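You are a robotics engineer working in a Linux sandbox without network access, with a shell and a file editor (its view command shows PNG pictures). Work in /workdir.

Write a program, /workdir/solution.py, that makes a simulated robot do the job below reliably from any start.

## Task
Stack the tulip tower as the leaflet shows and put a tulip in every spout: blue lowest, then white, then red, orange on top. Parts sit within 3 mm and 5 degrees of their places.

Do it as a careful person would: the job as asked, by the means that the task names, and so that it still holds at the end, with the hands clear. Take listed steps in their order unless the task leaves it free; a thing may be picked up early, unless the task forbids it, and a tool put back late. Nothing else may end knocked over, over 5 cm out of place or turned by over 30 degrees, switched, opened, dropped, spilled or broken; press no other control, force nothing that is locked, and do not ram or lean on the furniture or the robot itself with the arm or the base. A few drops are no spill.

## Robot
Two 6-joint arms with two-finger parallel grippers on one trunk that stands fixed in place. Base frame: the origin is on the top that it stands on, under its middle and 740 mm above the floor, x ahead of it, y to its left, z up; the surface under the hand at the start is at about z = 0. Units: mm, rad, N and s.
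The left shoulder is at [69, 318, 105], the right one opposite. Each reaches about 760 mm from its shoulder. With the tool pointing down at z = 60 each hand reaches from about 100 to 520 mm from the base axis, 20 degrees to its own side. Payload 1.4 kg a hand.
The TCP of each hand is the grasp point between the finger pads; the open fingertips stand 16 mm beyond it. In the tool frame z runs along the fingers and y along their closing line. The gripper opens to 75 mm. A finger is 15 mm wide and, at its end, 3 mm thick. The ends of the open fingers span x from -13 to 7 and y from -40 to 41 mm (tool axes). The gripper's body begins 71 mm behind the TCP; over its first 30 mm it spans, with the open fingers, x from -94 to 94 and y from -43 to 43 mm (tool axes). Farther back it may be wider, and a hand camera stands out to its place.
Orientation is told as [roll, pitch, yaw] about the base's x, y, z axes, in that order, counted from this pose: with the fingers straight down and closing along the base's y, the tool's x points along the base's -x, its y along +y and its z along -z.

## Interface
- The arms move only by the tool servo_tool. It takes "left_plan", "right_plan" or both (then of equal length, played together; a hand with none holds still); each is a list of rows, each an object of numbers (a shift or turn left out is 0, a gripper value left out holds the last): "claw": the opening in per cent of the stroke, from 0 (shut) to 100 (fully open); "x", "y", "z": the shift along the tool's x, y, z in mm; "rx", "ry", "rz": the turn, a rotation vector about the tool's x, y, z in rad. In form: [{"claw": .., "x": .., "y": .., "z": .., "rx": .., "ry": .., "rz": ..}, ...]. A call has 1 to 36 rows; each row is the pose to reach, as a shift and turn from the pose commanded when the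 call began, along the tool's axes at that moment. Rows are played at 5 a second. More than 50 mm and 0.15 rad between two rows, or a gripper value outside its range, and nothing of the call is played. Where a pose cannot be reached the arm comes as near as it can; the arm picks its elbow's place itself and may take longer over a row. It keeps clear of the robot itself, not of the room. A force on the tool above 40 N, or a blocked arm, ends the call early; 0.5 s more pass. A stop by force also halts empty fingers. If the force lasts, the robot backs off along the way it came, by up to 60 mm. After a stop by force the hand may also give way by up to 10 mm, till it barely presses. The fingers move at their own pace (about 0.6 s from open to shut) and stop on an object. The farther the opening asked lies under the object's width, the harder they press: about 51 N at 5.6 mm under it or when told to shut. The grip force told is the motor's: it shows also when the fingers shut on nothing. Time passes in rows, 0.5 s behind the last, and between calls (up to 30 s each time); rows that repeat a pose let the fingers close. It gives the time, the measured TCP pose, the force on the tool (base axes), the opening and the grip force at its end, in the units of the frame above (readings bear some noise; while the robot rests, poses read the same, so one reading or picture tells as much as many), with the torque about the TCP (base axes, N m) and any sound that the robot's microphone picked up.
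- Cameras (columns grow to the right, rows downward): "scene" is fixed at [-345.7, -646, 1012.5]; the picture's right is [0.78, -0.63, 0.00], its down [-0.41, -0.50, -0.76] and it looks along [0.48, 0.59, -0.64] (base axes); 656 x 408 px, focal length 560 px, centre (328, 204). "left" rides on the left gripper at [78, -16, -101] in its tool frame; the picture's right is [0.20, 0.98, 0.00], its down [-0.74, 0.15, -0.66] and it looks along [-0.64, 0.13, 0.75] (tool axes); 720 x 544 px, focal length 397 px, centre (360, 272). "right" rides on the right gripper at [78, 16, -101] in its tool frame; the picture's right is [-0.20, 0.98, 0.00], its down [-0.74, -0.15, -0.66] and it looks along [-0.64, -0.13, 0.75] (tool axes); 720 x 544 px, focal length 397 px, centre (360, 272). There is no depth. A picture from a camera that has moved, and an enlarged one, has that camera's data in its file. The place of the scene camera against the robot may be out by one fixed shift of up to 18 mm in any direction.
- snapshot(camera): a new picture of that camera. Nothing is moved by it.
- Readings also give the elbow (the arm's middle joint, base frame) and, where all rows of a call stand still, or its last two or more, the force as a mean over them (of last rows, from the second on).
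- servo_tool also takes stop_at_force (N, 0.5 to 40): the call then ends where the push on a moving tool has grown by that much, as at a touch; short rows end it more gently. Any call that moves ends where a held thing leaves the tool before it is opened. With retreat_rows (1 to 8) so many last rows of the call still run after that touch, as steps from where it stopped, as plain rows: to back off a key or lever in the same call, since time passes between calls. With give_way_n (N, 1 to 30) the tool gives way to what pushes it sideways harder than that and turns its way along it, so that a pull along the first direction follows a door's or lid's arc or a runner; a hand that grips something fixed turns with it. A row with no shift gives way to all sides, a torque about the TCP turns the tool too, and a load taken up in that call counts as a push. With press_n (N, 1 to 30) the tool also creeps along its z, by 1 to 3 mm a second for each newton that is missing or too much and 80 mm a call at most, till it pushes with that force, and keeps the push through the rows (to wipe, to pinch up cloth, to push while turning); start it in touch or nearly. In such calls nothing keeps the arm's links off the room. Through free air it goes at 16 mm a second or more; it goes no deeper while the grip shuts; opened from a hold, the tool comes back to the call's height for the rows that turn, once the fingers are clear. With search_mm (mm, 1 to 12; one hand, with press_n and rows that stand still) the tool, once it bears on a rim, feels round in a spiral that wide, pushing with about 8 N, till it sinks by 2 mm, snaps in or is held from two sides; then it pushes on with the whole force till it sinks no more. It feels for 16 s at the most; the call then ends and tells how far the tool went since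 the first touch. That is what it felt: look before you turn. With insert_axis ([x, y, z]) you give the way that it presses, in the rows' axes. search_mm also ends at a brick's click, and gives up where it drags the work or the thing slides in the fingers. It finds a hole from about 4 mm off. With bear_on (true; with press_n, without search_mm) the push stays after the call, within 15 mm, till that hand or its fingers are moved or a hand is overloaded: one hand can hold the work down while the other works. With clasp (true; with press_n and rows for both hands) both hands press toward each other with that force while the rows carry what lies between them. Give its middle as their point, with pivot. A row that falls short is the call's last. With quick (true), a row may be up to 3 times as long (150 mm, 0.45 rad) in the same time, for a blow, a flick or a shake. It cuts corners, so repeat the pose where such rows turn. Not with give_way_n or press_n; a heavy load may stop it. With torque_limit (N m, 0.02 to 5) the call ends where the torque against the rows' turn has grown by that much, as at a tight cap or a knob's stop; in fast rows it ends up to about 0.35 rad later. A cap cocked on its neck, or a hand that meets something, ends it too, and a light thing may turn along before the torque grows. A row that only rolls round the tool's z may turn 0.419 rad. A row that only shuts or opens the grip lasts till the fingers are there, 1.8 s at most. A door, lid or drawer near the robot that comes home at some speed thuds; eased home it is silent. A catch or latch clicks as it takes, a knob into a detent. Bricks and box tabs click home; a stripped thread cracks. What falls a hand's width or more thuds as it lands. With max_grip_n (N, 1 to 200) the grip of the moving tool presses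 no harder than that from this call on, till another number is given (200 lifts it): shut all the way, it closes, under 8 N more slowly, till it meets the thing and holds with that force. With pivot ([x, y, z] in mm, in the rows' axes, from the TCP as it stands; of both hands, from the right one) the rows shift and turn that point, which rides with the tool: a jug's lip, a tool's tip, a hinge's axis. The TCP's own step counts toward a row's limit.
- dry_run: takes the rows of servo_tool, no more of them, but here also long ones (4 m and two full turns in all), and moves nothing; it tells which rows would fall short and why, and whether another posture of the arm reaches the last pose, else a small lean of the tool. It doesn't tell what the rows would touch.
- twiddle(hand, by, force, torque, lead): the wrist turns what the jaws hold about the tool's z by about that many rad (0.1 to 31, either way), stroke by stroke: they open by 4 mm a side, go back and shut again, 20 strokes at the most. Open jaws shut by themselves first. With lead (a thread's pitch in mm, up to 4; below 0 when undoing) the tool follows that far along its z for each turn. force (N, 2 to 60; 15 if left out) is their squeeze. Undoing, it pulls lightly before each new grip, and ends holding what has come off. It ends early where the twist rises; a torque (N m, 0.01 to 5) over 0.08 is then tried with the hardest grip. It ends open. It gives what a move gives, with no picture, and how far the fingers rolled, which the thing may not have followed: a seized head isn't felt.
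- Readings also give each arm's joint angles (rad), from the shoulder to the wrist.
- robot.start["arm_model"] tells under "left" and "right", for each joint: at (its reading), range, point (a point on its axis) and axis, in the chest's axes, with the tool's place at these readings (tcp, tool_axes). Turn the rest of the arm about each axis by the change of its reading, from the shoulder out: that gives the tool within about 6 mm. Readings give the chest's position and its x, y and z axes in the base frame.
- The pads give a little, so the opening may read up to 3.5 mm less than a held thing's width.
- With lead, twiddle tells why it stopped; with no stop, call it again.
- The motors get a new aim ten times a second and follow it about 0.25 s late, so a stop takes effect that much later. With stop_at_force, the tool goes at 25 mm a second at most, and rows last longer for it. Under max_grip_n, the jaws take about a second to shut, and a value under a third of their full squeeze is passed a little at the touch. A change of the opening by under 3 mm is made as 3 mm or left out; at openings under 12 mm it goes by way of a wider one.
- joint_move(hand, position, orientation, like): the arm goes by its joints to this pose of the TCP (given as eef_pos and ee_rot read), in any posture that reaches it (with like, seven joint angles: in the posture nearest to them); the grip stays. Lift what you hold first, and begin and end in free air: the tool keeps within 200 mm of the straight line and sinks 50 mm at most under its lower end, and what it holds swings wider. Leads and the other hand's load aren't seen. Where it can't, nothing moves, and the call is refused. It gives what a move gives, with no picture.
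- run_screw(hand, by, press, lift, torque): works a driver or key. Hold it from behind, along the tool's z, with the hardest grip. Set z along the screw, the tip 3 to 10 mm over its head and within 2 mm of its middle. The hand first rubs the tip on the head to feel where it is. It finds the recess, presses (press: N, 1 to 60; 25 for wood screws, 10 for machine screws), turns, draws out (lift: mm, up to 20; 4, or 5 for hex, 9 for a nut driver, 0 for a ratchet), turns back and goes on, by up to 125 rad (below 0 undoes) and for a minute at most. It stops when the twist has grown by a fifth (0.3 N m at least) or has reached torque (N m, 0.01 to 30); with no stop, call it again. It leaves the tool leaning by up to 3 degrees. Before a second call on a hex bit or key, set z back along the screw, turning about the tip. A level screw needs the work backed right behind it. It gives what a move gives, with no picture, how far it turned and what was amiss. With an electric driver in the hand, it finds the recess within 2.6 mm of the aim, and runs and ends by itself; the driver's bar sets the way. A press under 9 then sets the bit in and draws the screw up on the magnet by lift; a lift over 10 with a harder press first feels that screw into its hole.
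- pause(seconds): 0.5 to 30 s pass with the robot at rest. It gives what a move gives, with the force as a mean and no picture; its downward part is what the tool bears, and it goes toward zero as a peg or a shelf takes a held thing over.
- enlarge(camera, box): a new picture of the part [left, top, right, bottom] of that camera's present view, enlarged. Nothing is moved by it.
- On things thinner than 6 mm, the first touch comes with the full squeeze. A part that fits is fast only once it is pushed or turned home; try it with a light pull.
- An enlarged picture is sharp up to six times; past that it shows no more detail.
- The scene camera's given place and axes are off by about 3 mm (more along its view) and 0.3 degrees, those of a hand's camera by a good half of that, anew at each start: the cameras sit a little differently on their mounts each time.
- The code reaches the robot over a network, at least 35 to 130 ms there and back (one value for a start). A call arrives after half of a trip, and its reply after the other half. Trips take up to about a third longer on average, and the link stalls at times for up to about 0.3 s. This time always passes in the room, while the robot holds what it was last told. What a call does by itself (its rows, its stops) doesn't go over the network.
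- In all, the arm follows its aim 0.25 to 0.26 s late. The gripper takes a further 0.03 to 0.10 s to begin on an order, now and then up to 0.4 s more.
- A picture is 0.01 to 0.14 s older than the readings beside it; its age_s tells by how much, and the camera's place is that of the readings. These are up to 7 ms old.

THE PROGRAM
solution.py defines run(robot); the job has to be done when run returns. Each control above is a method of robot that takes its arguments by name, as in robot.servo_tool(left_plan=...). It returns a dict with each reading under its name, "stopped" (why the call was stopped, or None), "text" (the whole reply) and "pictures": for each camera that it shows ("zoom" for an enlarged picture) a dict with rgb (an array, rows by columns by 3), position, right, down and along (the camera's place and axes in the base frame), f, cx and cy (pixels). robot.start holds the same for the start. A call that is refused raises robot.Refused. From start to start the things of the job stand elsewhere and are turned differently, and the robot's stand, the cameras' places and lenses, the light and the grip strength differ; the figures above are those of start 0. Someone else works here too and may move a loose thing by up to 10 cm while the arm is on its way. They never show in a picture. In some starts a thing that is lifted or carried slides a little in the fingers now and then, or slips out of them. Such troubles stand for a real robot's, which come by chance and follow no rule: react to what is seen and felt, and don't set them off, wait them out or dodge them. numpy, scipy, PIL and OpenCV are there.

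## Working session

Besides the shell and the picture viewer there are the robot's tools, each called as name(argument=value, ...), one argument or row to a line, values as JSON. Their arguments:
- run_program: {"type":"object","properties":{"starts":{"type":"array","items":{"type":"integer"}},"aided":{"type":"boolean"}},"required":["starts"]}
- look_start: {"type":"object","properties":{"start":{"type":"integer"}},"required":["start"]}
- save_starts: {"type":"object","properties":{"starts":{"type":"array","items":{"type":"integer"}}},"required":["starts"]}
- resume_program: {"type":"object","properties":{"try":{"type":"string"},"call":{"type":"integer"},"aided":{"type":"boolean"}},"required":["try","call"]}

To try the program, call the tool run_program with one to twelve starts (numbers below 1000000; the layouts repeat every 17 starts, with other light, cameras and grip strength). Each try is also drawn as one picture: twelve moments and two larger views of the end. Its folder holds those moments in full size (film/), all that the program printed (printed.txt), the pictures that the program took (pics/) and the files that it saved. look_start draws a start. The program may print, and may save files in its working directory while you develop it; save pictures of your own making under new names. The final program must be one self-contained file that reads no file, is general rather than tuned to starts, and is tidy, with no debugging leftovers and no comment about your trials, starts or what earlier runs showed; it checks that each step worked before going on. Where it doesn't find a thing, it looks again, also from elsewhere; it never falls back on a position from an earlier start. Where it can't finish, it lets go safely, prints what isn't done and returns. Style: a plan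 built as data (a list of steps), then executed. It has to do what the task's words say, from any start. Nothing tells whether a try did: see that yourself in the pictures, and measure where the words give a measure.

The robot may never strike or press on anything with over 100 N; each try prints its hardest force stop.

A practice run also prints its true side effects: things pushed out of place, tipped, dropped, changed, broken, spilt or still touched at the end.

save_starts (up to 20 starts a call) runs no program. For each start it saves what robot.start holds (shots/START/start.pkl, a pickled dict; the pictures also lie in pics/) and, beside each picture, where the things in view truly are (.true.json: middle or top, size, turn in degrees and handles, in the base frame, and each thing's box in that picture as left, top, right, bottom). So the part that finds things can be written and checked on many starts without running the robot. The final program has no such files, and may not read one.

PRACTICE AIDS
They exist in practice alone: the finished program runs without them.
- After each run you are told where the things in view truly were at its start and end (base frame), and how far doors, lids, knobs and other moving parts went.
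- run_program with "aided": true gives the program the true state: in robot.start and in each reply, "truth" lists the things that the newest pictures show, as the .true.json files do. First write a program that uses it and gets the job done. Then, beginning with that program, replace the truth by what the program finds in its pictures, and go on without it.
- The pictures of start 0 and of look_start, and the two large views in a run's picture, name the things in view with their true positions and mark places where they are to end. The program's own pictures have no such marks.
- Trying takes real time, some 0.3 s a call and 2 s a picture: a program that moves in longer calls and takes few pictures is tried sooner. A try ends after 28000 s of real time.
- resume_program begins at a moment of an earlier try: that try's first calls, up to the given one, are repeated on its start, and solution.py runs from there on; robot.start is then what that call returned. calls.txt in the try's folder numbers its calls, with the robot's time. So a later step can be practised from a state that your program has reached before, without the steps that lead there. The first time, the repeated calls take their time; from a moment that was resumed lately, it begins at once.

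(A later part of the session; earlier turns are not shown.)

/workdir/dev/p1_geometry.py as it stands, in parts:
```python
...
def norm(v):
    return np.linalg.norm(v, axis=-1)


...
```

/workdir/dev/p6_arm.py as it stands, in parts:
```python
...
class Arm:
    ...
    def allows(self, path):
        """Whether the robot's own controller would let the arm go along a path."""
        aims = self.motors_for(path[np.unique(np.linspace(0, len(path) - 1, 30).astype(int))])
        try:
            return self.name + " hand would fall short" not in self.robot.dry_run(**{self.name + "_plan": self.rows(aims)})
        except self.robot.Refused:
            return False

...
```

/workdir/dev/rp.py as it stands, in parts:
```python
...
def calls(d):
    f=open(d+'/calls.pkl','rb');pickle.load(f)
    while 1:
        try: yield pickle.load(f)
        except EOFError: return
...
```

```bash
cd /workdir/dev; cat p8*.py p9_*.py
```

```text
# ---------------------------------------------------------------- the bench: what is known of it, and looking at it

SPOTS = np.array([(x, y, 0.0) for x in range(60, 670, 15) for y in range(-600, 760, 15)])
CHINA = [PLINTH, LARGE, MEDIUM, SMALL, SPIRE]
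LEAFLET_ZONE = Shape()
LEAFLET_ZONE.hull([(x, y, z) for x, z in ((400, 0), (540, 275), (800, 275), (800, 0)) for y in (-700, 800)], BLACK)
LEAFLET_ZONE.done()
BLOSSOM_POINTS = np.concatenate([ring(8) * radius + EZ * z for radius in (3, 7) for z in (93, 99, 105)])
SEEN, SURE = 0.27, 0.45
SEARCHES = [((0, 8, 6, 4, 3, 2, 1.5), 4), ((0, 16, 12, 9, 7, 5, 4, 3, 2, 1.5), 10)]


class Bench:
    """The robot, the things whose places it knows, and the groups of things that it misses, by their kinds."""

    def __init__(self, robot):
        self.robot, self.rng = robot, np.random.default_rng(0)
        self.arms = [Arm(robot, name) for name in SIDES]
        picture = robot.start["pictures"]["scene"]
        self.scene = Lens("scene", picture, Body(camera_pose(picture), pivot=np.zeros(3)))
        holders = [[holder] + [seated(SOME_TULIP, holder, seat) for seat in HOLDER.seats["hole"]]
                   for holder in (standing(HOLDER), standing(HOLDER))]
        groups = [[standing(LEAFLET)]] + holders + [[standing(kind)] for kind in CHINA]
        self.things, self.missing = [], {whole(group): group for group in groups}
        self.leaflet, self.clues = groups[0][0], []

    def other(self, arm):
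        return self.arms[1 - self.arms.index(arm)]

    def nearest_arm(self, point):
        return min(self.arms, key=lambda arm: norm(point - arm.shoulder))

    def all(self, *kinds):
        return [thing for thing in self.things if thing.kind in kinds]

    def group(self, thing):
        """A thing with all that sits on it."""
        return [thing] + [other for other in self.things if thing in other.chain()[1:]]

    def attach(self, thing, arm):
        """A thing goes over into a hand."""
        thing.local, thing.parent, thing.seat = inv(arm.tool.pose) @ thing.pose, arm.tool, None
        thing.pivot, arm.load = place(inv(thing.local), 3 * EZ), thing
        thing.doubt = thing.play = spread((1.5, 1, 1.5), (1.5, 2.5, 1.5) if thing.kind.is_tulip else (0.7, 2, 0.7))

    def forget(self, thing):
        """Takes a thing out of its hand, and with all on it out of what is known or missed."""
        group = self.group(thing)
        self.things = [other for other in self.things if other not in group]
        self.missing = {kind: others for kind, others in self.missing.items() if thing not in others}
        for arm in self.arms:
            arm.load = None if arm.load is thing else arm.load
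        return group

    def put(self, thing, where):
        """Notes that a thing is about at a place; that it sits well there remains to be seen."""
        self.things = self.forget(thing) + self.things
        thing.become(seated(thing.kind, where.parent, where.seat) if where.parent else standing(thing.kind, where.seat, 4, 5))
        if where.parent:
            thing.seat, thing.doubt = None, spread(2, 3)

    def lose(self, thing, places=()):
        """Notes that a thing is missing, with all that sits on it, and at which places it might be."""
        self.clues.append((thing, thing.centre, places))
        group = self.forget(thing)
        thing.become(standing(thing.kind))
        self.missing[whole(group)] = group

    def fixtures(self):
        stands = [arm.errors[STAND] for arm in self.arms]
        return [(MAST, step_pose(np.mean(stands, 0)))] + [
            (PEDESTAL, step_pose(stand) @ frame(arm.shoulder)) for arm, stand in zip(self.arms, stands)]

    def bodies(self):
        """All that can hide something."""
        fixed = [Body(pose, shape=shape) for shape, pose in self.fixtures()]
        return self.things + fixed + [body for arm in self.arms for body in arm.bodies()]

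    def scenery(self, but=()):
        """All that stands in the arms' way."""
        unknown = [(LEAFLET_ZONE, np.eye(4))] if self.leaflet not in self.things else []
        return self.fixtures() + unknown + [(thing.shape, thing.pose) for thing in self.things if thing not in but]

    def space(self, arm, avoid=(), alone=False):
        """The room of an arm, in which the other one is also avoided at some postures, or not at all."""
        other, load = self.other(arm), arm.load and (arm.load.shape, arm.load.local)
        shapes = [shape for links in other.frames(np.array([other.angles, *avoid])) for shape in other.shapes(links)]
        return Space(arm, self.scenery([arm.load]), arm.gap, load, [] if alone else shapes)

    def move(self, arm, goals, insist=True):
        """Takes an arm to the first of some postures to which there is a clear way; the other may have to make way."""
        space = self.space(arm)
        for goal in goals:
            if travel(goal, arm.angles) < 1:
                return
            for corners in space.routes(arm.angles, goal, self.rng):
                path = space.pace(corners)
                if arm.allows(path):
                    return arm.drive(path)
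        if not insist:
            raise Trouble(f"no clear way for the {arm.name} arm")
        space, other = self.space(arm, alone=True), self.other(arm)
        corners = next((corners for goal in goals for corners in space.routes(arm.angles, goal, self.rng)), goals)
        way = np.concatenate([np.linspace(*pair, 5) for pair in zip(corners, np.roll(corners, -1, 0))])
        self.station(other, lambda lens, _: other.side * lens.eye[1] / 3000, avoid=way, insist=False)
        self.move(arm, goals, False)

    def station(self, arm, merit, targets=(), avoid=(), company=None, insist=True):
        """Takes an arm to a clear posture of high merit that faces one of the targets, if there are any.

        The merit is a function of its lens there and of the solids that would then be about, with company in
        place of the other arm if given.
        """
        space = self.space(arm, avoid)
        options = [facing(arm, self.rng, target) for target in targets]
        options = np.r_[[arm.angles], self.rng.permutation(np.concatenate([np.zeros((0, 6))] + options))[:400],
                        some_postures(arm, self.rng, 40 if options else 300)]
        room = np.minimum(space.clearance(options) - ROOM, space.height(options) - CRUISE) - arm.spare
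        options = options[room >= min(5, room.max())][:200]
        rest = self.scenery() + (company or self.other(arm).shapes())
        merits = [merit(arm.lens.at(links[6] @ arm.camera.local), Solids(rest + arm.shapes(links)))
                  for links in arm.frames(options)]
        away = travel(options, arm.angles)
        self.move(arm, options[np.argsort(away / 6000 + 0.03 * (away > 1) - merits)[:4]], insist)

    def picture(self, lens, centre=None, radius=None):
        """A new picture, enlarged to a ball if one is given."""
        zoom = 1 if centre is None else min(lens.size[1] / 2 / (radius * lens.scale(centre)), 6)
        if zoom < 1.3:
            picture = self.robot.snapshot(camera=lens.name)["pictures"][lens.name]
        else:
            half = lens.size / 2 / zoom
            middle = np.clip(lens.project(centre), half, lens.size - half)
            box = np.rint([middle - half, middle + half]).astype(int).ravel().tolist()
            picture = self.robot.enlarge(camera=lens.name, box=box)["pictures"]["zoom"]
        if lens is not self.scene:
            return View(lens.name, picture, lens.camera)
        return View(lens.name, picture, Body(np.eye(4), spread(2, 0.03), pivot=np.zeros(3), parent=lens.camera))

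    def fit(self, views, groups, needed=()):
        """Fits groups of things to views, without the views that don't agree. Gives the fit if the needed things show."""
        for thing in {link for group in groups for body in group for link in body.chain() if isinstance(link, Thing)}:
            thing.loosen()
        for blurs, sigmas in SEARCHES:
            fit = Fit([(view, group) for view in views for group in groups], self.bodies(), blurs, sigmas)
            sound = [view for view in views if fit.expected(view=view) < 30 or fit.share(view=view) > SEEN]
            if sound == views and min(fit.share(thing) for thing in needed or [None]) > SEEN:
                for arm in self.arms:
                    if arm.tool in fit.slots:
                        arm.learn()
                return fit
            fit.undo()
        return self.fit(sound, groups, needed) if 0 < len(sound) < len(views) else None

    def orient(self, arm):
        """Finds where a hand truly is from the known things in its view. Gives that view, or None if none showed."""
        view = self.picture(arm.lens)
        return view if self.fit([view], [[thing for thing in self.things if thing is not self.leaflet]]) else None

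    def inspect(self, arm, thing, shun):
        """Looks at a thing from nearby and above, but not from the places to shun, to which this one is added."""
        points = place(thing.pose, BLOSSOM_POINTS if thing.kind.is_tulip else thing.shape.vertices[::3])

        def merit(lens, solids):
            seen = lens.sees(points, solids, 20 if thing.kind.is_tulip else 2 * thing.shape.reach).mean()
            again = sum(np.exp(-norm(lens.eye - eye) / 120) for eye in shun)
            return seen * (1 + unit(lens.eye - thing.centre)[2]) * lens.scale(thing.centre) ** 0.3 - min(again, 0.6)

        self.station(arm, merit, [points.mean(0)])
        shun.append(arm.lens.eye)
        return self.orient(arm)

    def scan(self, lens, wide, spots, fallen):
        """Seeks the missing things at spots in a wide view. Gives each thing found, with the view that shows it."""
        found = []
        for telltales in dict.fromkeys(kind.telltales for kind in self.missing):
            barren = []
            while kinds := [kind for kind in self.missing if kind.telltales == telltales]:
                results, model = [(0, None, None, None)], kinds[len(kinds) // 2]
                size = max(kind.shape.reach for kind in kinds) + 45
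                for spot in leads(wide, model, spots, self.bodies())[:len(barren) + 3]:
                    if results[-1][0] < SURE and all(norm(spot - other) > 40 for other in barren):
                        view = wide if model.shape is LEAFLET.shape else self.picture(lens, spot + model.shape.middle * EZ, size)
                        share, kind, pose = recognise(view, kinds, spot, self.bodies(), fallen)
                        results.append((share, kind, pose, view))
                        if 0.15 < share < SURE:
                            middle = place(pose, kind.shape.middle) * (1, 1, 0)
                            results.append((*recognise(view, kinds, middle, self.bodies(), fallen), view))
                        barren += [spot] * int(max(share, results[-1][0]) < SEEN)
                share, kind, pose, view = max(results, key=lambda result: result[0])
                if share < SEEN:
                    break
                group = self.missing.pop(kind)
                group[0].local = pose
                group[0].doubt = table_doubt(group[0], 4, 2)
                self.things += group
                found.append((view, group[0]))
        return found

    def search(self, spots, fallen, lenses):
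        """Seeks the missing things with some lenses in turn, each time where least has been seen."""
        samples = self.rng.permutation(spots)[:300] + 35 * EZ
        unseen, found = np.ones(len(samples)), []

        def merit(lens, solids):
            return lens.sees(samples, solids, 60) @ unseen / unseen.sum()

        for lens in lenses:
            if not self.missing:
                break
            if lens is self.scene:
                for arm in self.arms:
                    self.station(arm, lambda _, solids: 3 * merit(self.scene, solids))
                view = self.picture(lens)
            else:
                arm = next(arm for arm in self.arms if arm.lens is lens)
                self.station(arm, merit, self.rng.choice(samples, 4, p=unseen / unseen.sum()))
                view = self.orient(arm) or self.picture(lens)
            unseen[lens.sees(samples, solids_of(self.bodies()), 60)] *= 0.05
            found += self.scan(lens, view, spots, fallen)
        return found

    def read_colours(self, tulips, views):
        """Sets down the colours of tulips as far as the views show them, and forgets those that aren't there."""
        solids, paints = solids_of(self.bodies()), np.array([*TULIPS, BLACK])
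        for tulip in tulips:
            points = place(tulip.pose, BLOSSOM_POINTS)
            votes = np.concatenate([view.paint_at(paints[:, None], view.project(points[view.sees(points, solids, 20)]))
                                    for view in views], 1)
            votes = votes[:-1, (votes[-1] < 0.5) | (votes[:-1].max(0) > 0.5)]
            if votes.shape[1] > 24 and votes.mean(1).max() < 0.3:
                self.things.remove(tulip)
            elif votes.shape[1] > 24:
                tulip.kind = TULIPS[paints[votes.mean(1).argmax()]]
                tulip.shape = tulip.kind.shape

    def read_holder(self, holder):
        """Finds out which tulip stands in which of a holder's holes."""
        self.things = [thing for thing in self.things if thing.parent is not holder]
        self.things += [seated(SOME_TULIP, holder, seat) for seat in HOLDER.seats["hole"]]
        shun, unread = [], [holder]
        while unread and len(shun) < 5:
            views = [self.inspect(self.nearest_arm(holder.centre), unread[0], shun)]
            if views[0]:
                views.append(self.picture(self.scene, holder.centre + 45 * EZ, 130))
                if self.fit(views, [self.group(holder)], [holder]):
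                    self.read_colours([thing for thing in self.all(SOME_TULIP) if thing.parent is holder], views)
                    unread = [thing for thing in self.all(SOME_TULIP) if thing.parent is holder]

    def level_scene(self, found):
        """Corrects the scene camera's height and tilt by the sizes of things that stand on the table."""
        self.scene.camera.doubt = spread((0.1, 0.1, 10), (0.3, 0.3, 0.01))
        for _, thing in found:
            thing.doubt = table_doubt(thing, 20, 3)
        Fit([(view, [thing]) for view, thing in found], self.bodies()[len(self.things):], (4, 3, 2, 2, 1.5, 1.5))
        self.scene.camera.doubt = None
        for _, thing in found:
            thing.doubt = table_doubt(thing, 2, 1)

    def survey(self):
        """Finds all things, and learns the true places of the scene camera and of the hands."""
        found = self.scan(self.scene, self.picture(self.scene), SPOTS, False)
        for arm in self.arms:
            arm.take_command()
            start = arm.tool.pose
            out = unit((start[:3, 3] - arm.shoulder) * [1, 1, 0])
            for shift, tilt, step in ((70 * EZ, 0.25, 12), (170 * EZ - 40 * out, 0.75, 25)):
                arm.glide(nudged(start, np.r_[shift, np.cross(out, EZ) * tilt], start[:3, 3]), step)
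        self.level_scene(found + self.search(SPOTS, True, [self.scene] * 2))
        for arm in self.arms:
            shun, china = [], sorted(self.all(*CHINA), key=lambda thing: abs(norm(thing.centre - arm.shoulder) - 380))
            views = (self.inspect(arm, thing, shun) for thing in (china * 6)[:6])
            if len(list(itertools.islice(filter(None, views), 3))) < 2:
                raise Trouble(f"the {arm.name} hand's camera shows too little to tell where the hand is")
        self.search(SPOTS, True, ([arm.lens for arm in self.arms] + [self.scene]) * 3)
        for holder in self.all(HOLDER):
            self.read_holder(holder)


# ---------------------------------------------------------------- choosing arms, grips and places

CLEAR, DETOUR = 20.0, 200.0


@dataclass
class Access:
    """How a hand takes a thing or leaves it: the thing's turn about its axis, the grip, and the way back (tool axes).

    Its postures are those at the thing, with the thing lifted clear, and with the empty hand drawn back.
    """
    arm: Arm
    cost: float
    turn: np.ndarray = None
    grip: np.ndarray = None
    back: np.ndarray = None
    postures: np.ndarray = None


@dataclass
class Place:
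    """A seat on a parent, or a pose on the table."""
    parent: Thing
    seat: np.ndarray

    @property
    def pose(self):
        return self.parent.pose @ self.seat if self.parent else self.seat

    @property
    def up(self):
        """The way out of it."""
        return self.pose[:3, 2] if self.parent else EZ

    def entry(self, kind):
        return kind.entry if self.parent else 0.0

    def mouth(self, kind):
        """The point to watch while a thing goes in."""
        return self.pose[:3, 3] + self.up * (self.entry(kind) + 25)

    @property
    def hover(self):
        """How far the empty hand stands back from it."""
        return 55.0 if self.parent else 80.0


def strain(space, tools):
    """The postures for tool poses, and how awkward they are."""
    arm = space.arm
    angles = arm.solve(tools, 0.03)
    costs, able = np.full(len(angles), np.inf), ~np.isnan(angles[:, 0])
    if able.any():
        rows = angles[able]
        gaps = space.clearance(rows, 16)
        sore = 8 * sum(np.exp(-(travel(rows, posture) / 100) ** 2) for posture in arm.sore) ** 3
        costs[able] = (np.where(gaps > 2.5, ((16 - gaps) / 4.5) ** 2, np.inf) + (rows[:, 4] / 0.9) ** 2
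                       + (rows[:, 5] / 1.3) ** 2 + (np.maximum(0.22 - arm.leeway(rows), 0) / 0.08) ** 2 + sore)
    return angles, costs


def accesses(space, kind, where, grips):
    """For each grip, the best access to a thing at a place."""
    turns = spin(EZ * np.arange(kind.turns)[:, None] * 2 * np.pi / kind.turns)
    tools = where.pose @ turns @ np.array([grip for grip, _ in grips])[:, None]
    first = strain(space, tools)[1].reshape(len(grips), -1)
    found = [Access(space.arm, np.inf)] * len(grips)
    g, t = np.nonzero(np.isfinite(first) & (first <= np.sort(first)[:, :5].max(1, keepdims=True)))
    if len(g):
        tools = tools[g, t]
        fingers = tools[:, :3, 2]
        rise, backs = 0 * fingers + where.up * (where.entry(kind) + CLEAR), [unit(where.up - fingers), -fingers]
        shifts = [0 * rise, 0.5 * rise, rise] + [back * where.hover * share for back in backs for share in (0.35, 0.7, 1)]
        angles, costs = strain(space, frame(np.array(shifts)) @ tools)
        angles, costs = angles.reshape(9, -1, 6), costs.reshape(3, 3, -1).max(1)
        for b, k in np.ndindex(2, len(g)):
            grip, cost = grips[g[k]]
            cost += max(costs[0, k], costs[1 + b, k]) + 0.3 * b
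            if cost < found[g[k]].cost:
                found[g[k]] = Access(space.arm, cost, turns[t[k]], grip, where.hover * backs[b][k] @ tools[k, :3, :3],
                                     angles[[0, 2, 5 + 3 * b], k])
    return found


def cheapest(takes, gives):
    """The cost and the pair of accesses of the best move, from lists that agree in their arms and grips."""
    return min(((take.cost + give.cost, take, give) for take, give in zip(takes, gives)), key=lambda row: row[0])


class Planner:
    """Finds which arm takes which thing where, straight or by way of a place between.

    It may plan for a later time, when some things will be at foreseen poses.
    """

    def __init__(self, bench, foreseen=()):
        self.bench, self.foreseen = bench, dict(foreseen)

    def options(self, thing, where=None, holder=None):
        """The accesses to a thing at its place or another: with all arms and grips, or as an arm now holds it."""
        kind, where = thing.kind, where or Place(thing.parent, thing.local)
        obstacles = self.bench.scenery([thing, *self.foreseen]) + [(other.shape, pose) for other, pose in self.foreseen.items()]
        arms, grips = ([holder], [(inv(thing.local), 0)]) if holder else (self.bench.arms, kind.grips)
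        return [access for arm in arms for access in accesses(Space(arm, obstacles, kind.opening), kind, where, grips)]

    def free_places(self, parent, seat):
        taken = [thing.seat for thing in self.bench.things if thing.parent is parent]
        return [Place(parent, pose) for pose in parent.kind.seats[seat] if not any(pose is other for other in taken)]

    def stopovers(self, thing):
        """Sets of places where a thing can wait, the better set first: empty holes for a tulip, and the bare table."""
        bench, shape = self.bench, thing.shape
        if thing.kind.is_tulip:
            yield [hole for holder in bench.all(HOLDER) for hole in self.free_places(holder, "hole")]
        for room in (40, 15):
            spots = bench.rng.uniform((140, -450, 0), (520, 620, 0), (300, 3))
            room += shape.reach
            spots = spots[Solids(bench.scenery([thing])).distance(spots + 20 * EZ, np.full(len(spots), room)) >= room]
            yield [Place(None, frame(spot, rot(EZ * bench.rng.uniform(0, 2 * np.pi))) @ thing.kind.rests[0])
                   for spot in spots[:50]]

    def choose(self, things, places, holder=None):
        """The thing to take next, how to take and to leave it, and where. The hardest straight move comes first."""
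        takes = [[Access(holder, 0)] if holder else self.options(thing) for thing in things]
        gives = [self.options(things[0], goal, holder) for goal in places]
        costs = np.array([[min(cheapest(take, give)[0], DETOUR) for give in gives] for take in takes])
        straight = [(t, p) for t, p in zip(*linear_sum_assignment(costs)) if costs[t, p] < DETOUR]
        if not straight:
            return self.detour(things, places, self, holder)
        t, p = max(straight, key=lambda pair: cheapest(takes[pair[0]], gives[pair[1]])[2].cost)
        return things[t], *cheapest(takes[t], gives[p])[1:], places[p]

    def shelve(self, holder):
        """The same for setting down what an arm holds at any stopover."""
        for stops in self.stopovers(holder.load):
            moves = [(holder.load, Access(holder, 0), *self.options(holder.load, stop, holder), stop) for stop in stops]
            if any(move[2].cost < np.inf for move in moves):
                return min(moves, key=lambda move: move[2].cost)
        raise Trouble(f"there is no place to set down the {holder.load.kind.name}")

    def detour(self, things, places, later, holder=None):
        """The same for a move to a stopover, from which a later planner can go on to one of the places."""
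        takes = [[Access(holder, 0)] if holder else self.options(thing) for thing in things]
        onward = [later.options(things[0], goal) for goal in places]
        for stops in self.stopovers(things[0]):
            detours = [(np.inf,)]
            for stop in stops:
                there = later.options(things[0], stop)
                rest = min(cheapest(there, give)[0] for give in onward)
                if rest < np.inf:
                    there = self.options(things[0], stop, holder)
                    for thing, take in zip(things, takes):
                        cost, first, second = cheapest(take, there)
                        detours.append((cost + rest, thing, first, second, stop))
            best = min(detours, key=lambda detour: detour[0])
            if best[0] < np.inf:
                return best[1:]
        raise Trouble(f"no arm can bring the {things[0].kind.name} to its place")
```

```bash
cd /workdir/dev; cat p9b*.py p9c*.py; cat t7.py t8.py w.py rp.py drv.py drv2.py ed.py dv.py
```

```text
# ---------------------------------------------------------------- taking and setting down

ABOVE, OVERSHOOT = 6.0, 2.5


def misfit(thing, where):
    """How far a thing's foot is from a place across the way out and along it, and the angle between their axes."""
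    gap = thing.pose[:3, 3] - where.pose[:3, 3]
    return norm(np.cross(gap, where.up)), gap @ where.up, angle_between(thing.pose[:3, 2], where.pose[:3, 2])


def tool_for(thing, where, turn, height):
    """The tool's pose that holds a thing at a height over a place."""
    return shifted(where.pose, where.up * height) @ turn @ inv(thing.local)


@contextlib.contextmanager
def backing_off(arm, refuge, opening=None):
    """After trouble in a tight place the tool goes straight to the pose that refuge gives."""
    try:
        yield
    except Trouble:
        with contextlib.suppress(Trouble):
            arm.jaws(opening or arm.gap)
            arm.glide(refuge(), 5, free=False)
        raise


class Worker:
    """Takes things and sets them down, and checks each part of that by eye or by feel."""

    def __init__(self, bench):
        self.bench, self.planner = bench, Planner(bench)
        self.source = self.target = None

    def look(self, arm, needed, watched=None):
        """Measures things and all about them with a hand's camera, and with the other two if they watch a point.

        Gives the views if the needed things show in them.
        """
        bench = self.bench
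        views = [bench.picture(arm.lens)]
        if watched is not None:
            views += [bench.picture(lens, watched, 95) for lens in (bench.other(arm).lens, bench.scene)]
        rest = [thing for thing in bench.things if thing not in (arm.load, bench.leaflet)]
        return bench.fit(views, [rest] + [[arm.load]] * bool(arm.load), needed) and views

    def watch(self, thing, give, where, avoid=()):
        """Puts the idle arm out of the way of some postures, where it adds most to the view of a place."""
        bench, arm, kind = self.bench, give.arm, thing.kind
        links = arm.frames(give.postures[1])[0]
        company = arm_shapes(arm.side, links, kind.width) + [(thing.shape, links[6] @ inv(give.grip))]
        points = place(along(where.pose[:3, 3], where.up), [
            out * (0.7 * kind.width + 3) + EZ * (where.entry(kind) + z) for out in ring(8) for z in (-8, 8, 24, 40)])

        def merit(lens, solids):
            known = 0.05 * np.eye(3)
            for each in (lens, bench.scene, arm.lens.at(links[6] @ arm.camera.local)):
                sight = unit(points.mean(0) - each.eye)
                known += each.sees(points, solids).mean() * (np.eye(3) - np.outer(sight, sight))
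            return -np.log(np.trace(np.linalg.inv(known))) / 2

        bench.station(bench.other(arm), merit, [points.mean(0)], [*avoid, *give.postures], company)

    def take(self, thing, access):
        bench, arm, kind = self.bench, access.arm, thing.kind
        where = Place(thing.parent, thing.local if thing.seat is None else thing.seat)
        arm.jaws(kind.opening)
        bench.move(arm, access.postures[2:])
        colour = self.sight(arm, thing, where)
        if kind.is_tulip:
            bench.read_colours([thing], colour)
            if thing.kind is not kind or thing not in bench.things:
                raise Trouble(f"what was taken for a {kind.name} is none")
        start = arm.tool.pose
        with backing_off(arm, lambda: start, kind.opening):
            arm.glide(thing.pose @ access.turn @ access.grip, 7)
            self.sight(arm, thing, where)
            goal = thing.pose @ access.turn @ access.grip
            arm.settle(goal, goal[:3, 3], goal[:3, 2], 2.0)
            arm.jaws(0)
            if abs(arm.gap - kind.width) > 4:
                raise Trouble(f"the grip on the {kind.name} is amiss")
        thing.local = thing.local @ access.turn
        bench.attach(thing, arm)
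        self.source, lifted = where, shifted(arm.tool.pose, where.up * (where.entry(kind) + CLEAR))
        with backing_off(arm, lambda: lifted):
            arm.glide(lifted, 5, free=False)

    def sight(self, arm, thing, where):
        """The views of a thing that is to be taken; if it doesn't show, it or what it stands on is missing."""
        views = self.look(arm, [thing])
        if not views:
            root = thing.chain()[-1]
            gone = thing if root is thing or self.look(arm, [root]) else root
            self.bench.lose(gone, [where] * (gone is not root))
            raise Trouble(f"the {gone.kind.name} is not where it was")
        return views

    def give(self, arm, where):
        bench, thing = self.bench, arm.load
        kind, entry = thing.kind, where.entry(thing.kind)
        self.target = where
        for _ in range(3):
            access, = self.planner.options(thing, where, arm)
            if access.cost == np.inf:
                raise Trouble(f"the {kind.name} can't be set down as it is held")
            bench.move(arm, access.postures[1:2])
            self.watch(thing, access, where)
            self.measure(arm, where)
            if norm(offset(inv(access.grip), thing.local, np.zeros(3)) * (1, 1, 1, 60, 60, 60)) < 5:
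                break

        def raised():
            return shifted(arm.tool.pose, where.up * (entry + CLEAR - misfit(thing, where)[1]))

        with backing_off(arm, raised):
            self.insert(arm, where, access.turn)
        arm.jaws(kind.opening)
        bench.put(thing, where)
        away = arm.tool.pose @ frame(access.back)
        with backing_off(arm, lambda: away):
            arm.glide(away, 7)
        self.confirm(arm, thing, where)

    def measure(self, arm, where):
        """How the held thing lies to a place."""
        thing = arm.load
        if not self.look(arm, [thing] + [where.parent] * bool(where.parent), where.mouth(thing.kind)):
            if where.parent and not self.look(arm, [where.parent], where.mouth(thing.kind)):
                self.bench.lose(where.parent.chain()[-1])
                raise Trouble(f"the {where.parent.kind.name} is not where it was")
            raise Trouble(f"the {thing.kind.name} doesn't show in the hand")
        LOG('   misfit', np.round(misfit(thing, where) * np.array([1, 1, 1 / DEG]), 1))
        return misfit(thing, where)

    def insert(self, arm, where, turn):
        """Lines the held thing up over a place and pushes it home."""
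        thing = arm.load
        entry = where.entry(thing.kind)
        arm.glide(tool_for(thing, where, turn, entry + ABOVE), 5)
        for _ in range(4 if where.parent else 0):
            across, _, lean = self.measure(arm, where)
            if across > 1.0 or lean > 1.5 * DEG:
                arm.settle(tool_for(thing, where, turn, entry + ABOVE), thing.pose[:3, 3], where.up, 0.8)
            if across < 2.0 and lean < 2.5 * DEG:
                break
        if entry > 12:
            arm.glide(tool_for(thing, where, turn, entry - 12), 3, free=False)
            LOG('   stage', np.round(misfit(thing, where) * np.array([1, 1, 1 / DEG]), 1))
            if misfit(thing, where)[1] > entry - 5:
                raise Trouble(f"the {thing.kind.name} met the rim")
        for push in (OVERSHOOT, 2 * OVERSHOOT):
            arm.glide(tool_for(thing, where, turn, -push), 3, free=False)
            across, height, _ = self.measure(arm, where)
            if height < (1.8 if where.parent else 3) and (across < 3.5 or not where.parent):
                return
        raise Trouble(f"the {thing.kind.name} doesn't go home")

    def confirm(self, arm, thing, where):
        """Checks that a thing is at a place, and that it sits well if that is a seat."""
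        if not self.look(arm, [thing], where.mouth(thing.kind)):
            self.bench.lose(thing)
            raise Trouble(f"the {thing.kind.name} is not where it was left")
        across, height, lean = misfit(thing, where)
        LOG('   after', np.round(misfit(thing, where) * np.array([1, 1, 1 / DEG]), 1))
        if where.parent:
            if across > (3.5 if thing.kind.is_tulip else 2.5) or abs(height) > 2.2 or lean > 4.5 * DEG:
                raise Trouble(f"the {thing.kind.name} sits askew")
            thing.seat = where.seat

    def notice_slips(self):
        for arm in self.bench.arms:
            if arm.load and arm.gap < 2:
                near = [where for where in (self.source, self.target) if where and where.parent
                        and norm(where.mouth(arm.load.kind) - arm.load.pose[:3, 3]) < 70]
                print(f"The {arm.load.kind.name} has slipped from the hand.")
                self.bench.lose(arm.load, near)

    def find_missing(self):
        """Seeks what is missing: in the seats where it might be, on the table near its last place, and everywhere."""
        bench = self.bench
        lenses = [bench.scene] + [arm.lens for arm in bench.arms]
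        while bench.clues:
            thing, point, places = bench.clues.pop()
            for where in places:
                if thing not in bench.things:
                    bench.put(thing, where)
                    with contextlib.suppress(Trouble):
                        bench.inspect(bench.nearest_arm(point), thing, [])
                        self.confirm(bench.nearest_arm(point), thing, where)
                    bench.clues = [clue for clue in bench.clues if clue[0] is not thing]
            if thing not in bench.things:
                bench.search(SPOTS[norm(SPOTS - point * (1, 1, 0)) < 170], True, lenses)
        bench.search(SPOTS, True, lenses * 2)


# ---------------------------------------------------------------- the plan

@dataclass
class Step:
    """Fill all seats of one sort on a base with things of a kind."""
    kind: Kind
    base: Kind
    seat: str

    def __str__(self):
        return f"{self.kind.name} in every {self.seat} of the {self.base.name}"


STACKING = [Step(LARGE, PLINTH, "top"),
            Step(MEDIUM, LARGE, "top"),
            Step(SMALL, MEDIUM, "top"),
            Step(SPIRE, SMALL, "top")]
PLAN = STACKING + [Step(TULIPS[BLUE], LARGE, "spout"),
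                   Step(TULIPS[WHITE], MEDIUM, "spout"),
                   Step(TULIPS[RED], SMALL, "spout"),
                   Step(TULIPS[ORANGE], SPIRE, "spout")]
PATIENCE, CRAMPED = 8, 9.0


class Job(Worker):
    """Carries out the steps of the plan, and takes up again what goes wrong."""

    def placed(self, step):
        return [thing for thing in self.bench.all(step.kind)
                if thing.seat is not None and thing.parent.kind is step.base]

    def done(self, step):
        return len(self.placed(step)) == len(step.base.seats[step.seat])

    def making_room(self):
        """The move that takes a part out of the way early if the growing tower would bar it, or None."""
        plinth, seat, foreseen = self.bench.all(PLINTH)[0], np.eye(4), {}
        for step in STACKING:
            seat = seat @ step.base.seats[step.seat][0]
            for thing in self.bench.all(step.kind):
                if not self.done(step):
                    later = Planner(self.bench, foreseen)
                    now, then = (min(access.cost for access in planner.options(thing)) for planner in (self.planner, later))
                    if then > max(CRAMPED, now + 3):
                        with contextlib.suppress(Trouble):
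                            return self.planner.detour([thing], [Place(plinth, seat)], later)
                    foreseen[thing] = plinth.pose @ seat

    def next_move(self, step):
        bench = self.bench
        if not bench.all(step.base) or not bench.all(PLINTH):
            raise Trouble("the tower is missing")
        base = bench.all(step.base)[0]
        places = self.planner.free_places(base, step.seat)
        for arm in bench.arms:
            if arm.load and arm.load.kind is step.kind:
                return self.planner.choose([arm.load], places, arm)
            if arm.load:
                return self.planner.shelve(arm)
        things = [thing for thing in bench.all(step.kind) if thing not in self.placed(step)]
        if not things:
            for holder in bench.all(HOLDER) * step.kind.is_tulip:
                bench.read_holder(holder)
            raise Trouble(f"a {step.kind.name} is missing")
        return self.making_room() or self.planner.choose([thing for thing in things if thing.parent is base] or things, places)

    def carry(self, thing, take, give, where):
        arm = give.arm
        LOG('ITEM', thing.kind.name, arm.name, round(np.degrees(np.arctan2(give.grip[0,2],-give.grip[2,2]))), '%.0f+%.0f' % (take.cost, give.cost), where.parent and where.parent.kind.name, 'call', self.bench.robot.n, 'cpu %.0f real %.0f' % (time.process_time(), time.time() - T0))
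        try:
            if not arm.load:
                self.watch(thing, give, where, take.postures)
                self.take(thing, take)
            self.give(arm, where)
        except Trouble:
            self.notice_slips()
            if thing in self.bench.things:
                arm.sore.append((give if arm.load or take.postures is None else take).postures[0])
            raise

    def fulfil(self, step):
        troubles = 0
        while not self.done(step) and troubles < PATIENCE:
            try:
                self.notice_slips()
                self.find_missing()
                self.carry(*self.next_move(step))
                for arm in self.bench.arms:
                    arm.sore.clear()
            except Trouble as trouble:
                print(f"Trying again, as {trouble}.")
                LOG('TROUBLE', self.bench.robot.n, trouble)
                troubles += 1
from w import *
PLAN=[(LARGE,PLINTH,'top'),(MEDIUM,LARGE,'top'),(SMALL,MEDIUM,'top'),(SPIRE,SMALL,'top')]+4*[(TULIPS[BLUE],LARGE,'spout')]+4*[(TULIPS[WHITE],MEDIUM,'spout')]+4*[(TULIPS[RED],SMALL,'spout')]+[(TULIPS[ORANGE],SPIRE,'spout')]
for d in sys.argv[1:]:
    b=world(d);P=Planner(b);t=time.time();out=[]
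    for kind,on,seat in PLAN:
        par=b.all(on)[0]
        for _ in range(4):
            things=[x for x in b.all(kind) if x.parent is not par]
            if not things: out.append('NONE');break
            try: th,take,give,goal=P.choose(things,P.free_places(par,seat))
            except Trouble: out.append('FAIL-'+kind.name[:3]);goal=P.free_places(par,seat)[0];th=things[0];take=None
            b.things.remove(th);b.things.append(seated(kind,goal.parent,goal.seat) if goal.parent else standing(kind,goal.seat))
            if take: out.append('%s%s%d:%.0f+%.0f'%('' if goal.parent is par else '>',take.arm.name[0].upper(),round(np.degrees(np.arctan2(take.grip[0,2],-take.grip[2,2]))),take.cost,give.cost))
            if goal.parent is par: break
    print(d.split('start')[1],b.all(PLINTH)[0].pose[:2,3].round(),*out,'%.0fs'%(time.time()-t),flush=True)
from w import *
def why(b,sp,q,but):
    """closest bead/obstacle"""
    P=sp.points(q[None])[0];res=[]
    names=['mast','pedL','pedR']+[t.kind.name for t in b.things if t not in but]
    for n,ob in zip(names,b.scenery(but)):
        d=Solids([ob]).distance(P,sp.radii+40)-sp.radii;res.append((d.min(),n,d.argmin()))
    d=P[:,2]-sp.radii;res.append((d.min(),'table',d.argmin()))
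    c=sp.clearance(q[None])[0];m=min(res)
    if c<m[0]-.1: return '%.0f:own'%c
    k=m[2];n6=len(sp.radii)-len(sp.beads[6]);nh=len(HANDS[1].beads)
    part='link' if k<n6 else 'finger' if k>=n6+nh else 'cam' if k==n6+nh-1 else 'hand'
    return '%.0f:%s-%s'%(c,part,m[1][:6])
def diag(b,kind,where,but,label,arms=None):
    for arm in arms or b.arms:
        sp=Space(arm,b.scenery(but),kind.opening);turns=spin(EZ*np.arange(kind.turns)[:,None]*2*np.pi/kind.turns);out=[]
        for g,_ in kind.grips:
            T=where.pose@turns@g;f=T[:,:3,2];best=None
            Q=[arm.solve(frame(s)@T,0.0) for s in (0*f,0*f+where.up*(where.entry(kind)+CLEAR),unit(where.up-f)*HOVER,-f*HOVER)]
            for t in range(len(T)):
                qs=[q[t] for q in Q]
                if np.isnan(qs[0][0]): continue
                c=[-99 if np.isnan(q[0]) else min(sp.clearance(q[None])[0],300*arm.leeway(q)) for q in qs]
                s=min(c[0],c[1],max(c[2],c[3]))
                if best is None or s>best[0]: best=(s,qs,c)
            if best:
                s,qs,c=best;k=c.index(s)
                out.append('%d[%d %s]'%(round(np.degrees(np.arctan2(g[0,2],-g[2,2]))),k,'reach' if s==-99 else why(b,sp,qs[k],but)+',%.2f'%arm.leeway(qs[k])))
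        print(label,arm.name[0],*out)
def build(b,upto=4):
    par=b.all(PLINTH)[0]
    for k in (LARGE,MEDIUM,SMALL,SPIRE)[:upto]:
        old=b.all(k)[0];b.things.remove(old);par=seated(k,par,par.kind.seats['top'][0]);b.things.append(par)
    return par
if __name__=='__main__':
    b=world('../runs/017_start0');sp=b.all(SPIRE)[0];top=build(b,3)
    diag(b,SPIRE,Place(None,sp.pose),[sp],'spire pick')
    diag(b,SPIRE,Place(top,top.kind.seats['top'][0]),[sp],'spire place')
    b=world('../runs/017_start7');s=b.all(SMALL)[0];build(b,2)
    diag(b,SMALL,Place(None,s.pose),[s],'tipped')
    b=world('../runs/017_start7');build(b)
    for k in (LARGE,MEDIUM):
        t=b.all(k)[0]
        for seat in t.kind.seats['spout']:
            p=t.pose@seat
            if (p[0,2]<0 and p[1,2]>0): diag(b,SOME_TULIP,Place(t,seat),[],k.name[:5])
from dv import *
KINDS = {k.name: k for k in CHINA + list(TULIPS.values()) + [SOME_TULIP, HOLDER, LEAFLET]}
def world(d):
    s=int(d.split('start')[1])
    class R: start=pickle.load(open(d+'/calls.pkl','rb'))
    b=Bench(R);W=pickle.load(open(d+'/world.pkl','rb'));b.missing={}
    for name,pose,par,seat in W['things']:
        b.things.append(standing(KINDS[name],pose) if par is None else None)
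    for k,(name,pose,par,seat) in enumerate(W['things']):
        if par is not None:
            P=b.things[par];seat=min(sum(P.kind.seats.values(),[]),key=lambda s:abs(s-seat).sum());b.things[k]=seated(KINDS[name],P,seat)
    b.leaflet=b.all(LEAFLET)[0];b.scene.camera.local=W['scene'][0]
    for a,(e,D,m,w) in zip(b.arms,W['arms']): a.errors,a.doubt,a.motors,a.way=e,D,m,w;a.aim=m;a.predict()
    return b
"""replay helper: from rp import *; R=Replay(dir)"""
import pickle,cv2,numpy as np,os,sys
class End(BaseException): pass
class Replay:
    class Refused(Exception): pass
    def __init__(s,d,stop=None,strict=True):
        s.f=open(d+'/calls.pkl','rb');s.start=pickle.load(s.f);s.n=0;s.stop=stop;s.strict=strict
    def __getattr__(s,name):
        def call(**kw):
            if s.stop and s.n>=s.stop: raise End()
            try: nm,k,r=pickle.load(s.f)
            except EOFError: raise End()
            if nm!=name: print('DIVERGED at',s.n+1,nm,name);raise End()
            if k is None: raise s.Refused(r)
            s.n+=1;s.last=r
            r['pictures']={c:dict(p,rgb=cv2.imdecode(p['rgb'],1)) for c,p in r['pictures'].items()}
            return r
        return call
def calls(d):
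    f=open(d+'/calls.pkl','rb');pickle.load(f)
    while 1:
        try: yield pickle.load(f)
        except EOFError: return
def load(d,path=None):
    """namespace of the program as it was run"""
    ns={'__name__':'__main__'};src=path or d+'/solution.py'
    exec(compile(open(src).read(),src,'exec'),ns);ns['Recorder']=lambda r:r
    return ns
"""replay runs and collect every drive: python drv.py rundir... -> rundir/drives.pkl"""
import sys,os,pickle; sys.path.insert(0,'/workdir/dev'); os.makedirs('/tmp/rp',exist_ok=True)
from rp import *
import io,contextlib
for d in [os.path.abspath(x) for x in sys.argv[1:]]:
    cwd=os.getcwd();os.chdir('/tmp/rp')
    ns=load(d);ns['DRAW']=False;R=Replay(d);Arm=ns['Arm'];old=Arm.drive;out=[]
    def drive(self,path,opening=None,extra=0.0,free=True,**k):
        a0,m0,sag,slack,t0,aim0,w0=self.angles.copy(),self.motors.copy(),self.sag.copy(),self.slack.copy(),self.tool.pose.copy(),self.aim.copy(),self.way.copy()
        old(self,path,opening,extra,free,**k)
        out.append(dict(n=R.n,arm=self.name,caller=sys._getframe(1).f_code.co_name,load=self.load and self.load.kind.name,local=self.load and self.load.local,a0=a0,m0=m0,aim0=aim0,w0=w0,goal=path[-1],a1=self.angles.copy(),m1=self.motors.copy(),aim=self.aim.copy(),
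            sag=sag,slack=slack,extra=extra,free=free,way=self.way.copy(),t0=t0,tg=self.frames(path[-1][None])[0,6],t1=self.tool.pose.copy(),J=self.effects[:,:6].copy(),rows=len(path),force=R.last[self.name+'_wrist_force']))
    Arm.drive=drive
    with contextlib.redirect_stdout(io.StringIO()):
        try: ns['run'](R)
        except End: print('END',file=sys.stderr)
    pickle.dump(out,open(d+'/drives.pkl','wb'));os.chdir(cwd)
from dv import *
np.set_printoptions(precision=1,suppress=True,linewidth=220)
lo,hi=int(sys.argv[2]),int(sys.argv[3])
f=lambda v:' '.join('%4.0f'%x for x in v)
for r in pickle.load(open(sys.argv[1]+'/drives.pkl','rb')):
    if lo<=r['n']<=hi:
        L=r['local'] if r['load'] else np.eye(4)
        print(r['n'],r['arm'][0],r['caller'][:3],(r['load'] or '-')[:3],'mv',f(1000*(r['goal']-r['a0'])),'| err',f(1000*(r['a1']-r['goal'])),'| sag',f(1000*r['sag']),'| mm',(r['t1']@L-r['tg']@L)[:3,3])
def sub(f,a,b):
    s=open(f).read(); assert s.count(a)==1,(f,a[:60],s.count(a)); open(f,'w').write(s.replace(a,b))
def cut(f,a,b,new=''):
    """replace from the start of a up to (not including) b"""
    s=open(f).read(); assert s.count(a)==1,(f,a[:60],s.count(a)); i=s.index(a); j=len(s) if b is None else s.index(b,i+1); open(f,'w').write(s[:i]+new+s[j:])
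import glob,pickle,json,time,sys
from PIL import Image
for f in sorted(glob.glob('/workdir/dev/p[0-9]*_*.py'),key=lambda f:f.replace('_','!')): exec(compile(open(f).read(),f,'exec'))
np.set_printoptions(precision=2,suppress=True,linewidth=200)
def draw(view,items,others=(),sc=1,gain=1):
    im=cv2.resize(np.clip(view.rgb*gain,0,255).astype(np.uint8),None,fx=sc,fy=sc,interpolation=cv2.INTER_CUBIC)
    S=Solids(list(items)+list(others))
    for sh,po in items:
        e=Edges(view,sh,po,S,3000)
        for p,w in zip(e.pixels,e.weights):
            cv2.circle(im,tuple(np.rint(((p+.5)*sc-.5)*16).astype(int)),12,(0,255,0) if w>.5 else (255,0,255),-1,cv2.LINE_AA,4)
    return im
def sheet(ims,out='/tmp/a.png',cols=3,scale=1):
    ims=[cv2.resize(i,None,fx=scale,fy=scale,interpolation=cv2.INTER_AREA) for i in ims]
    h=max(i.shape[0] for i in ims);w=max(i.shape[1] for i in ims);rows=(len(ims)+cols-1)//cols
    W=np.zeros((h*rows,w*cols,3),np.uint8)
    for k,i in enumerate(ims): W[k//cols*h:k//cols*h+i.shape[0],k%cols*w:k%cols*w+i.shape[1]]=i
    Image.fromarray(W).save(out)

def wire(view,items,im=None,gain=1):
    im=np.clip(255*(view.rgb/255)**gain,0,255).astype(np.uint8).copy() if im is None else im
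    for sh,po in items:
        for c in sh.corners:
            P=place(po,c)
            if ((P-view.eye)@view.pose[:3,2]).min()<5: continue
            cv2.polylines(im,[cv2.convexHull(np.rint(view.project(P)).astype(np.int32))],True,(0,255,0),1)
    return im
def loadpic(f):
    p=json.load(open(f[:-4]+'.json'));p['rgb']=np.array(Image.open(f).convert('RGB'));return p
def fixed(p,name='scene'): return View(name,p,Body(camera_pose(p)))
```

```bash
cd /workdir/dev; export OMP_NUM_THREADS=1 OPENBLAS_NUM_THREADS=1; ls ../runs | tail -12; python - <<'E'
from rp import *
import glob
n=0
for d in sorted(glob.glob('../runs/019*')):
    for nm,k,r in calls(d):
        if nm=='dry_run' and k and 'would fall short' in r['text']:
            rows=list(k.values())[0]
            print(d, r['text'][:420].replace('\n',' '))
            print([round(float(np.linalg.norm([x['rx'],x['ry'],x['rz']])),2) for x in rows]); n+=1
            if n>2: raise SystemExit
E
```

```text
017_start22
017_start3
017_start38
017_start6
017_start7
017_start8
018_start1
018_start6
019_start1
019_start22
019_start6
019_start8
../runs/019_start1 left hand would fall short: row 17, 18, 19, 20, 21 (row 17: joint 6 at its end (1 is at the shoulder); short by 8.0 mm and 3.124 rad; another posture of the arm reaches the last pose)
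[0.05, 0.12, 0.25, 0.47, 0.72, 0.97, 1.22, 1.46, 1.71, 1.79, 1.85, 1.95, 2.11, 2.4, 2.68, 2.94, 3.08, 2.81, 2.53, 2.33, 2.32]
../runs/019_start1 left hand would fall short: row 19, 20, 21, 22, 23 (row 19: joint 6 at its end (1 is at the shoulder); short by 7.0 mm and 3.019 rad; another posture of the arm reaches the last pose)
[0.05, 0.14, 0.3, 0.56, 0.85, 0.9, 0.95, 1.04, 1.18, 1.43, 1.71, 2.0, 2.2, 2.39, 2.56, 2.73, 2.91, 3.11, 2.98, 2.79, 2.58, 2.35, 2.32]
../runs/019_start1 left hand would fall short: row 17, 18, 19, 20 (row 17: joint 6 at its end (1 is at the shoulder); short by 10.0 mm and 2.967 rad; another posture of the arm reaches the last pose)
[0.05, 0.14, 0.29, 0.55, 0.84, 1.13, 1.43, 1.71, 1.98, 2.02, 2.07, 2.16, 2.3, 2.55, 2.83, 3.11, 2.91, 2.65, 2.38, 2.32]
```

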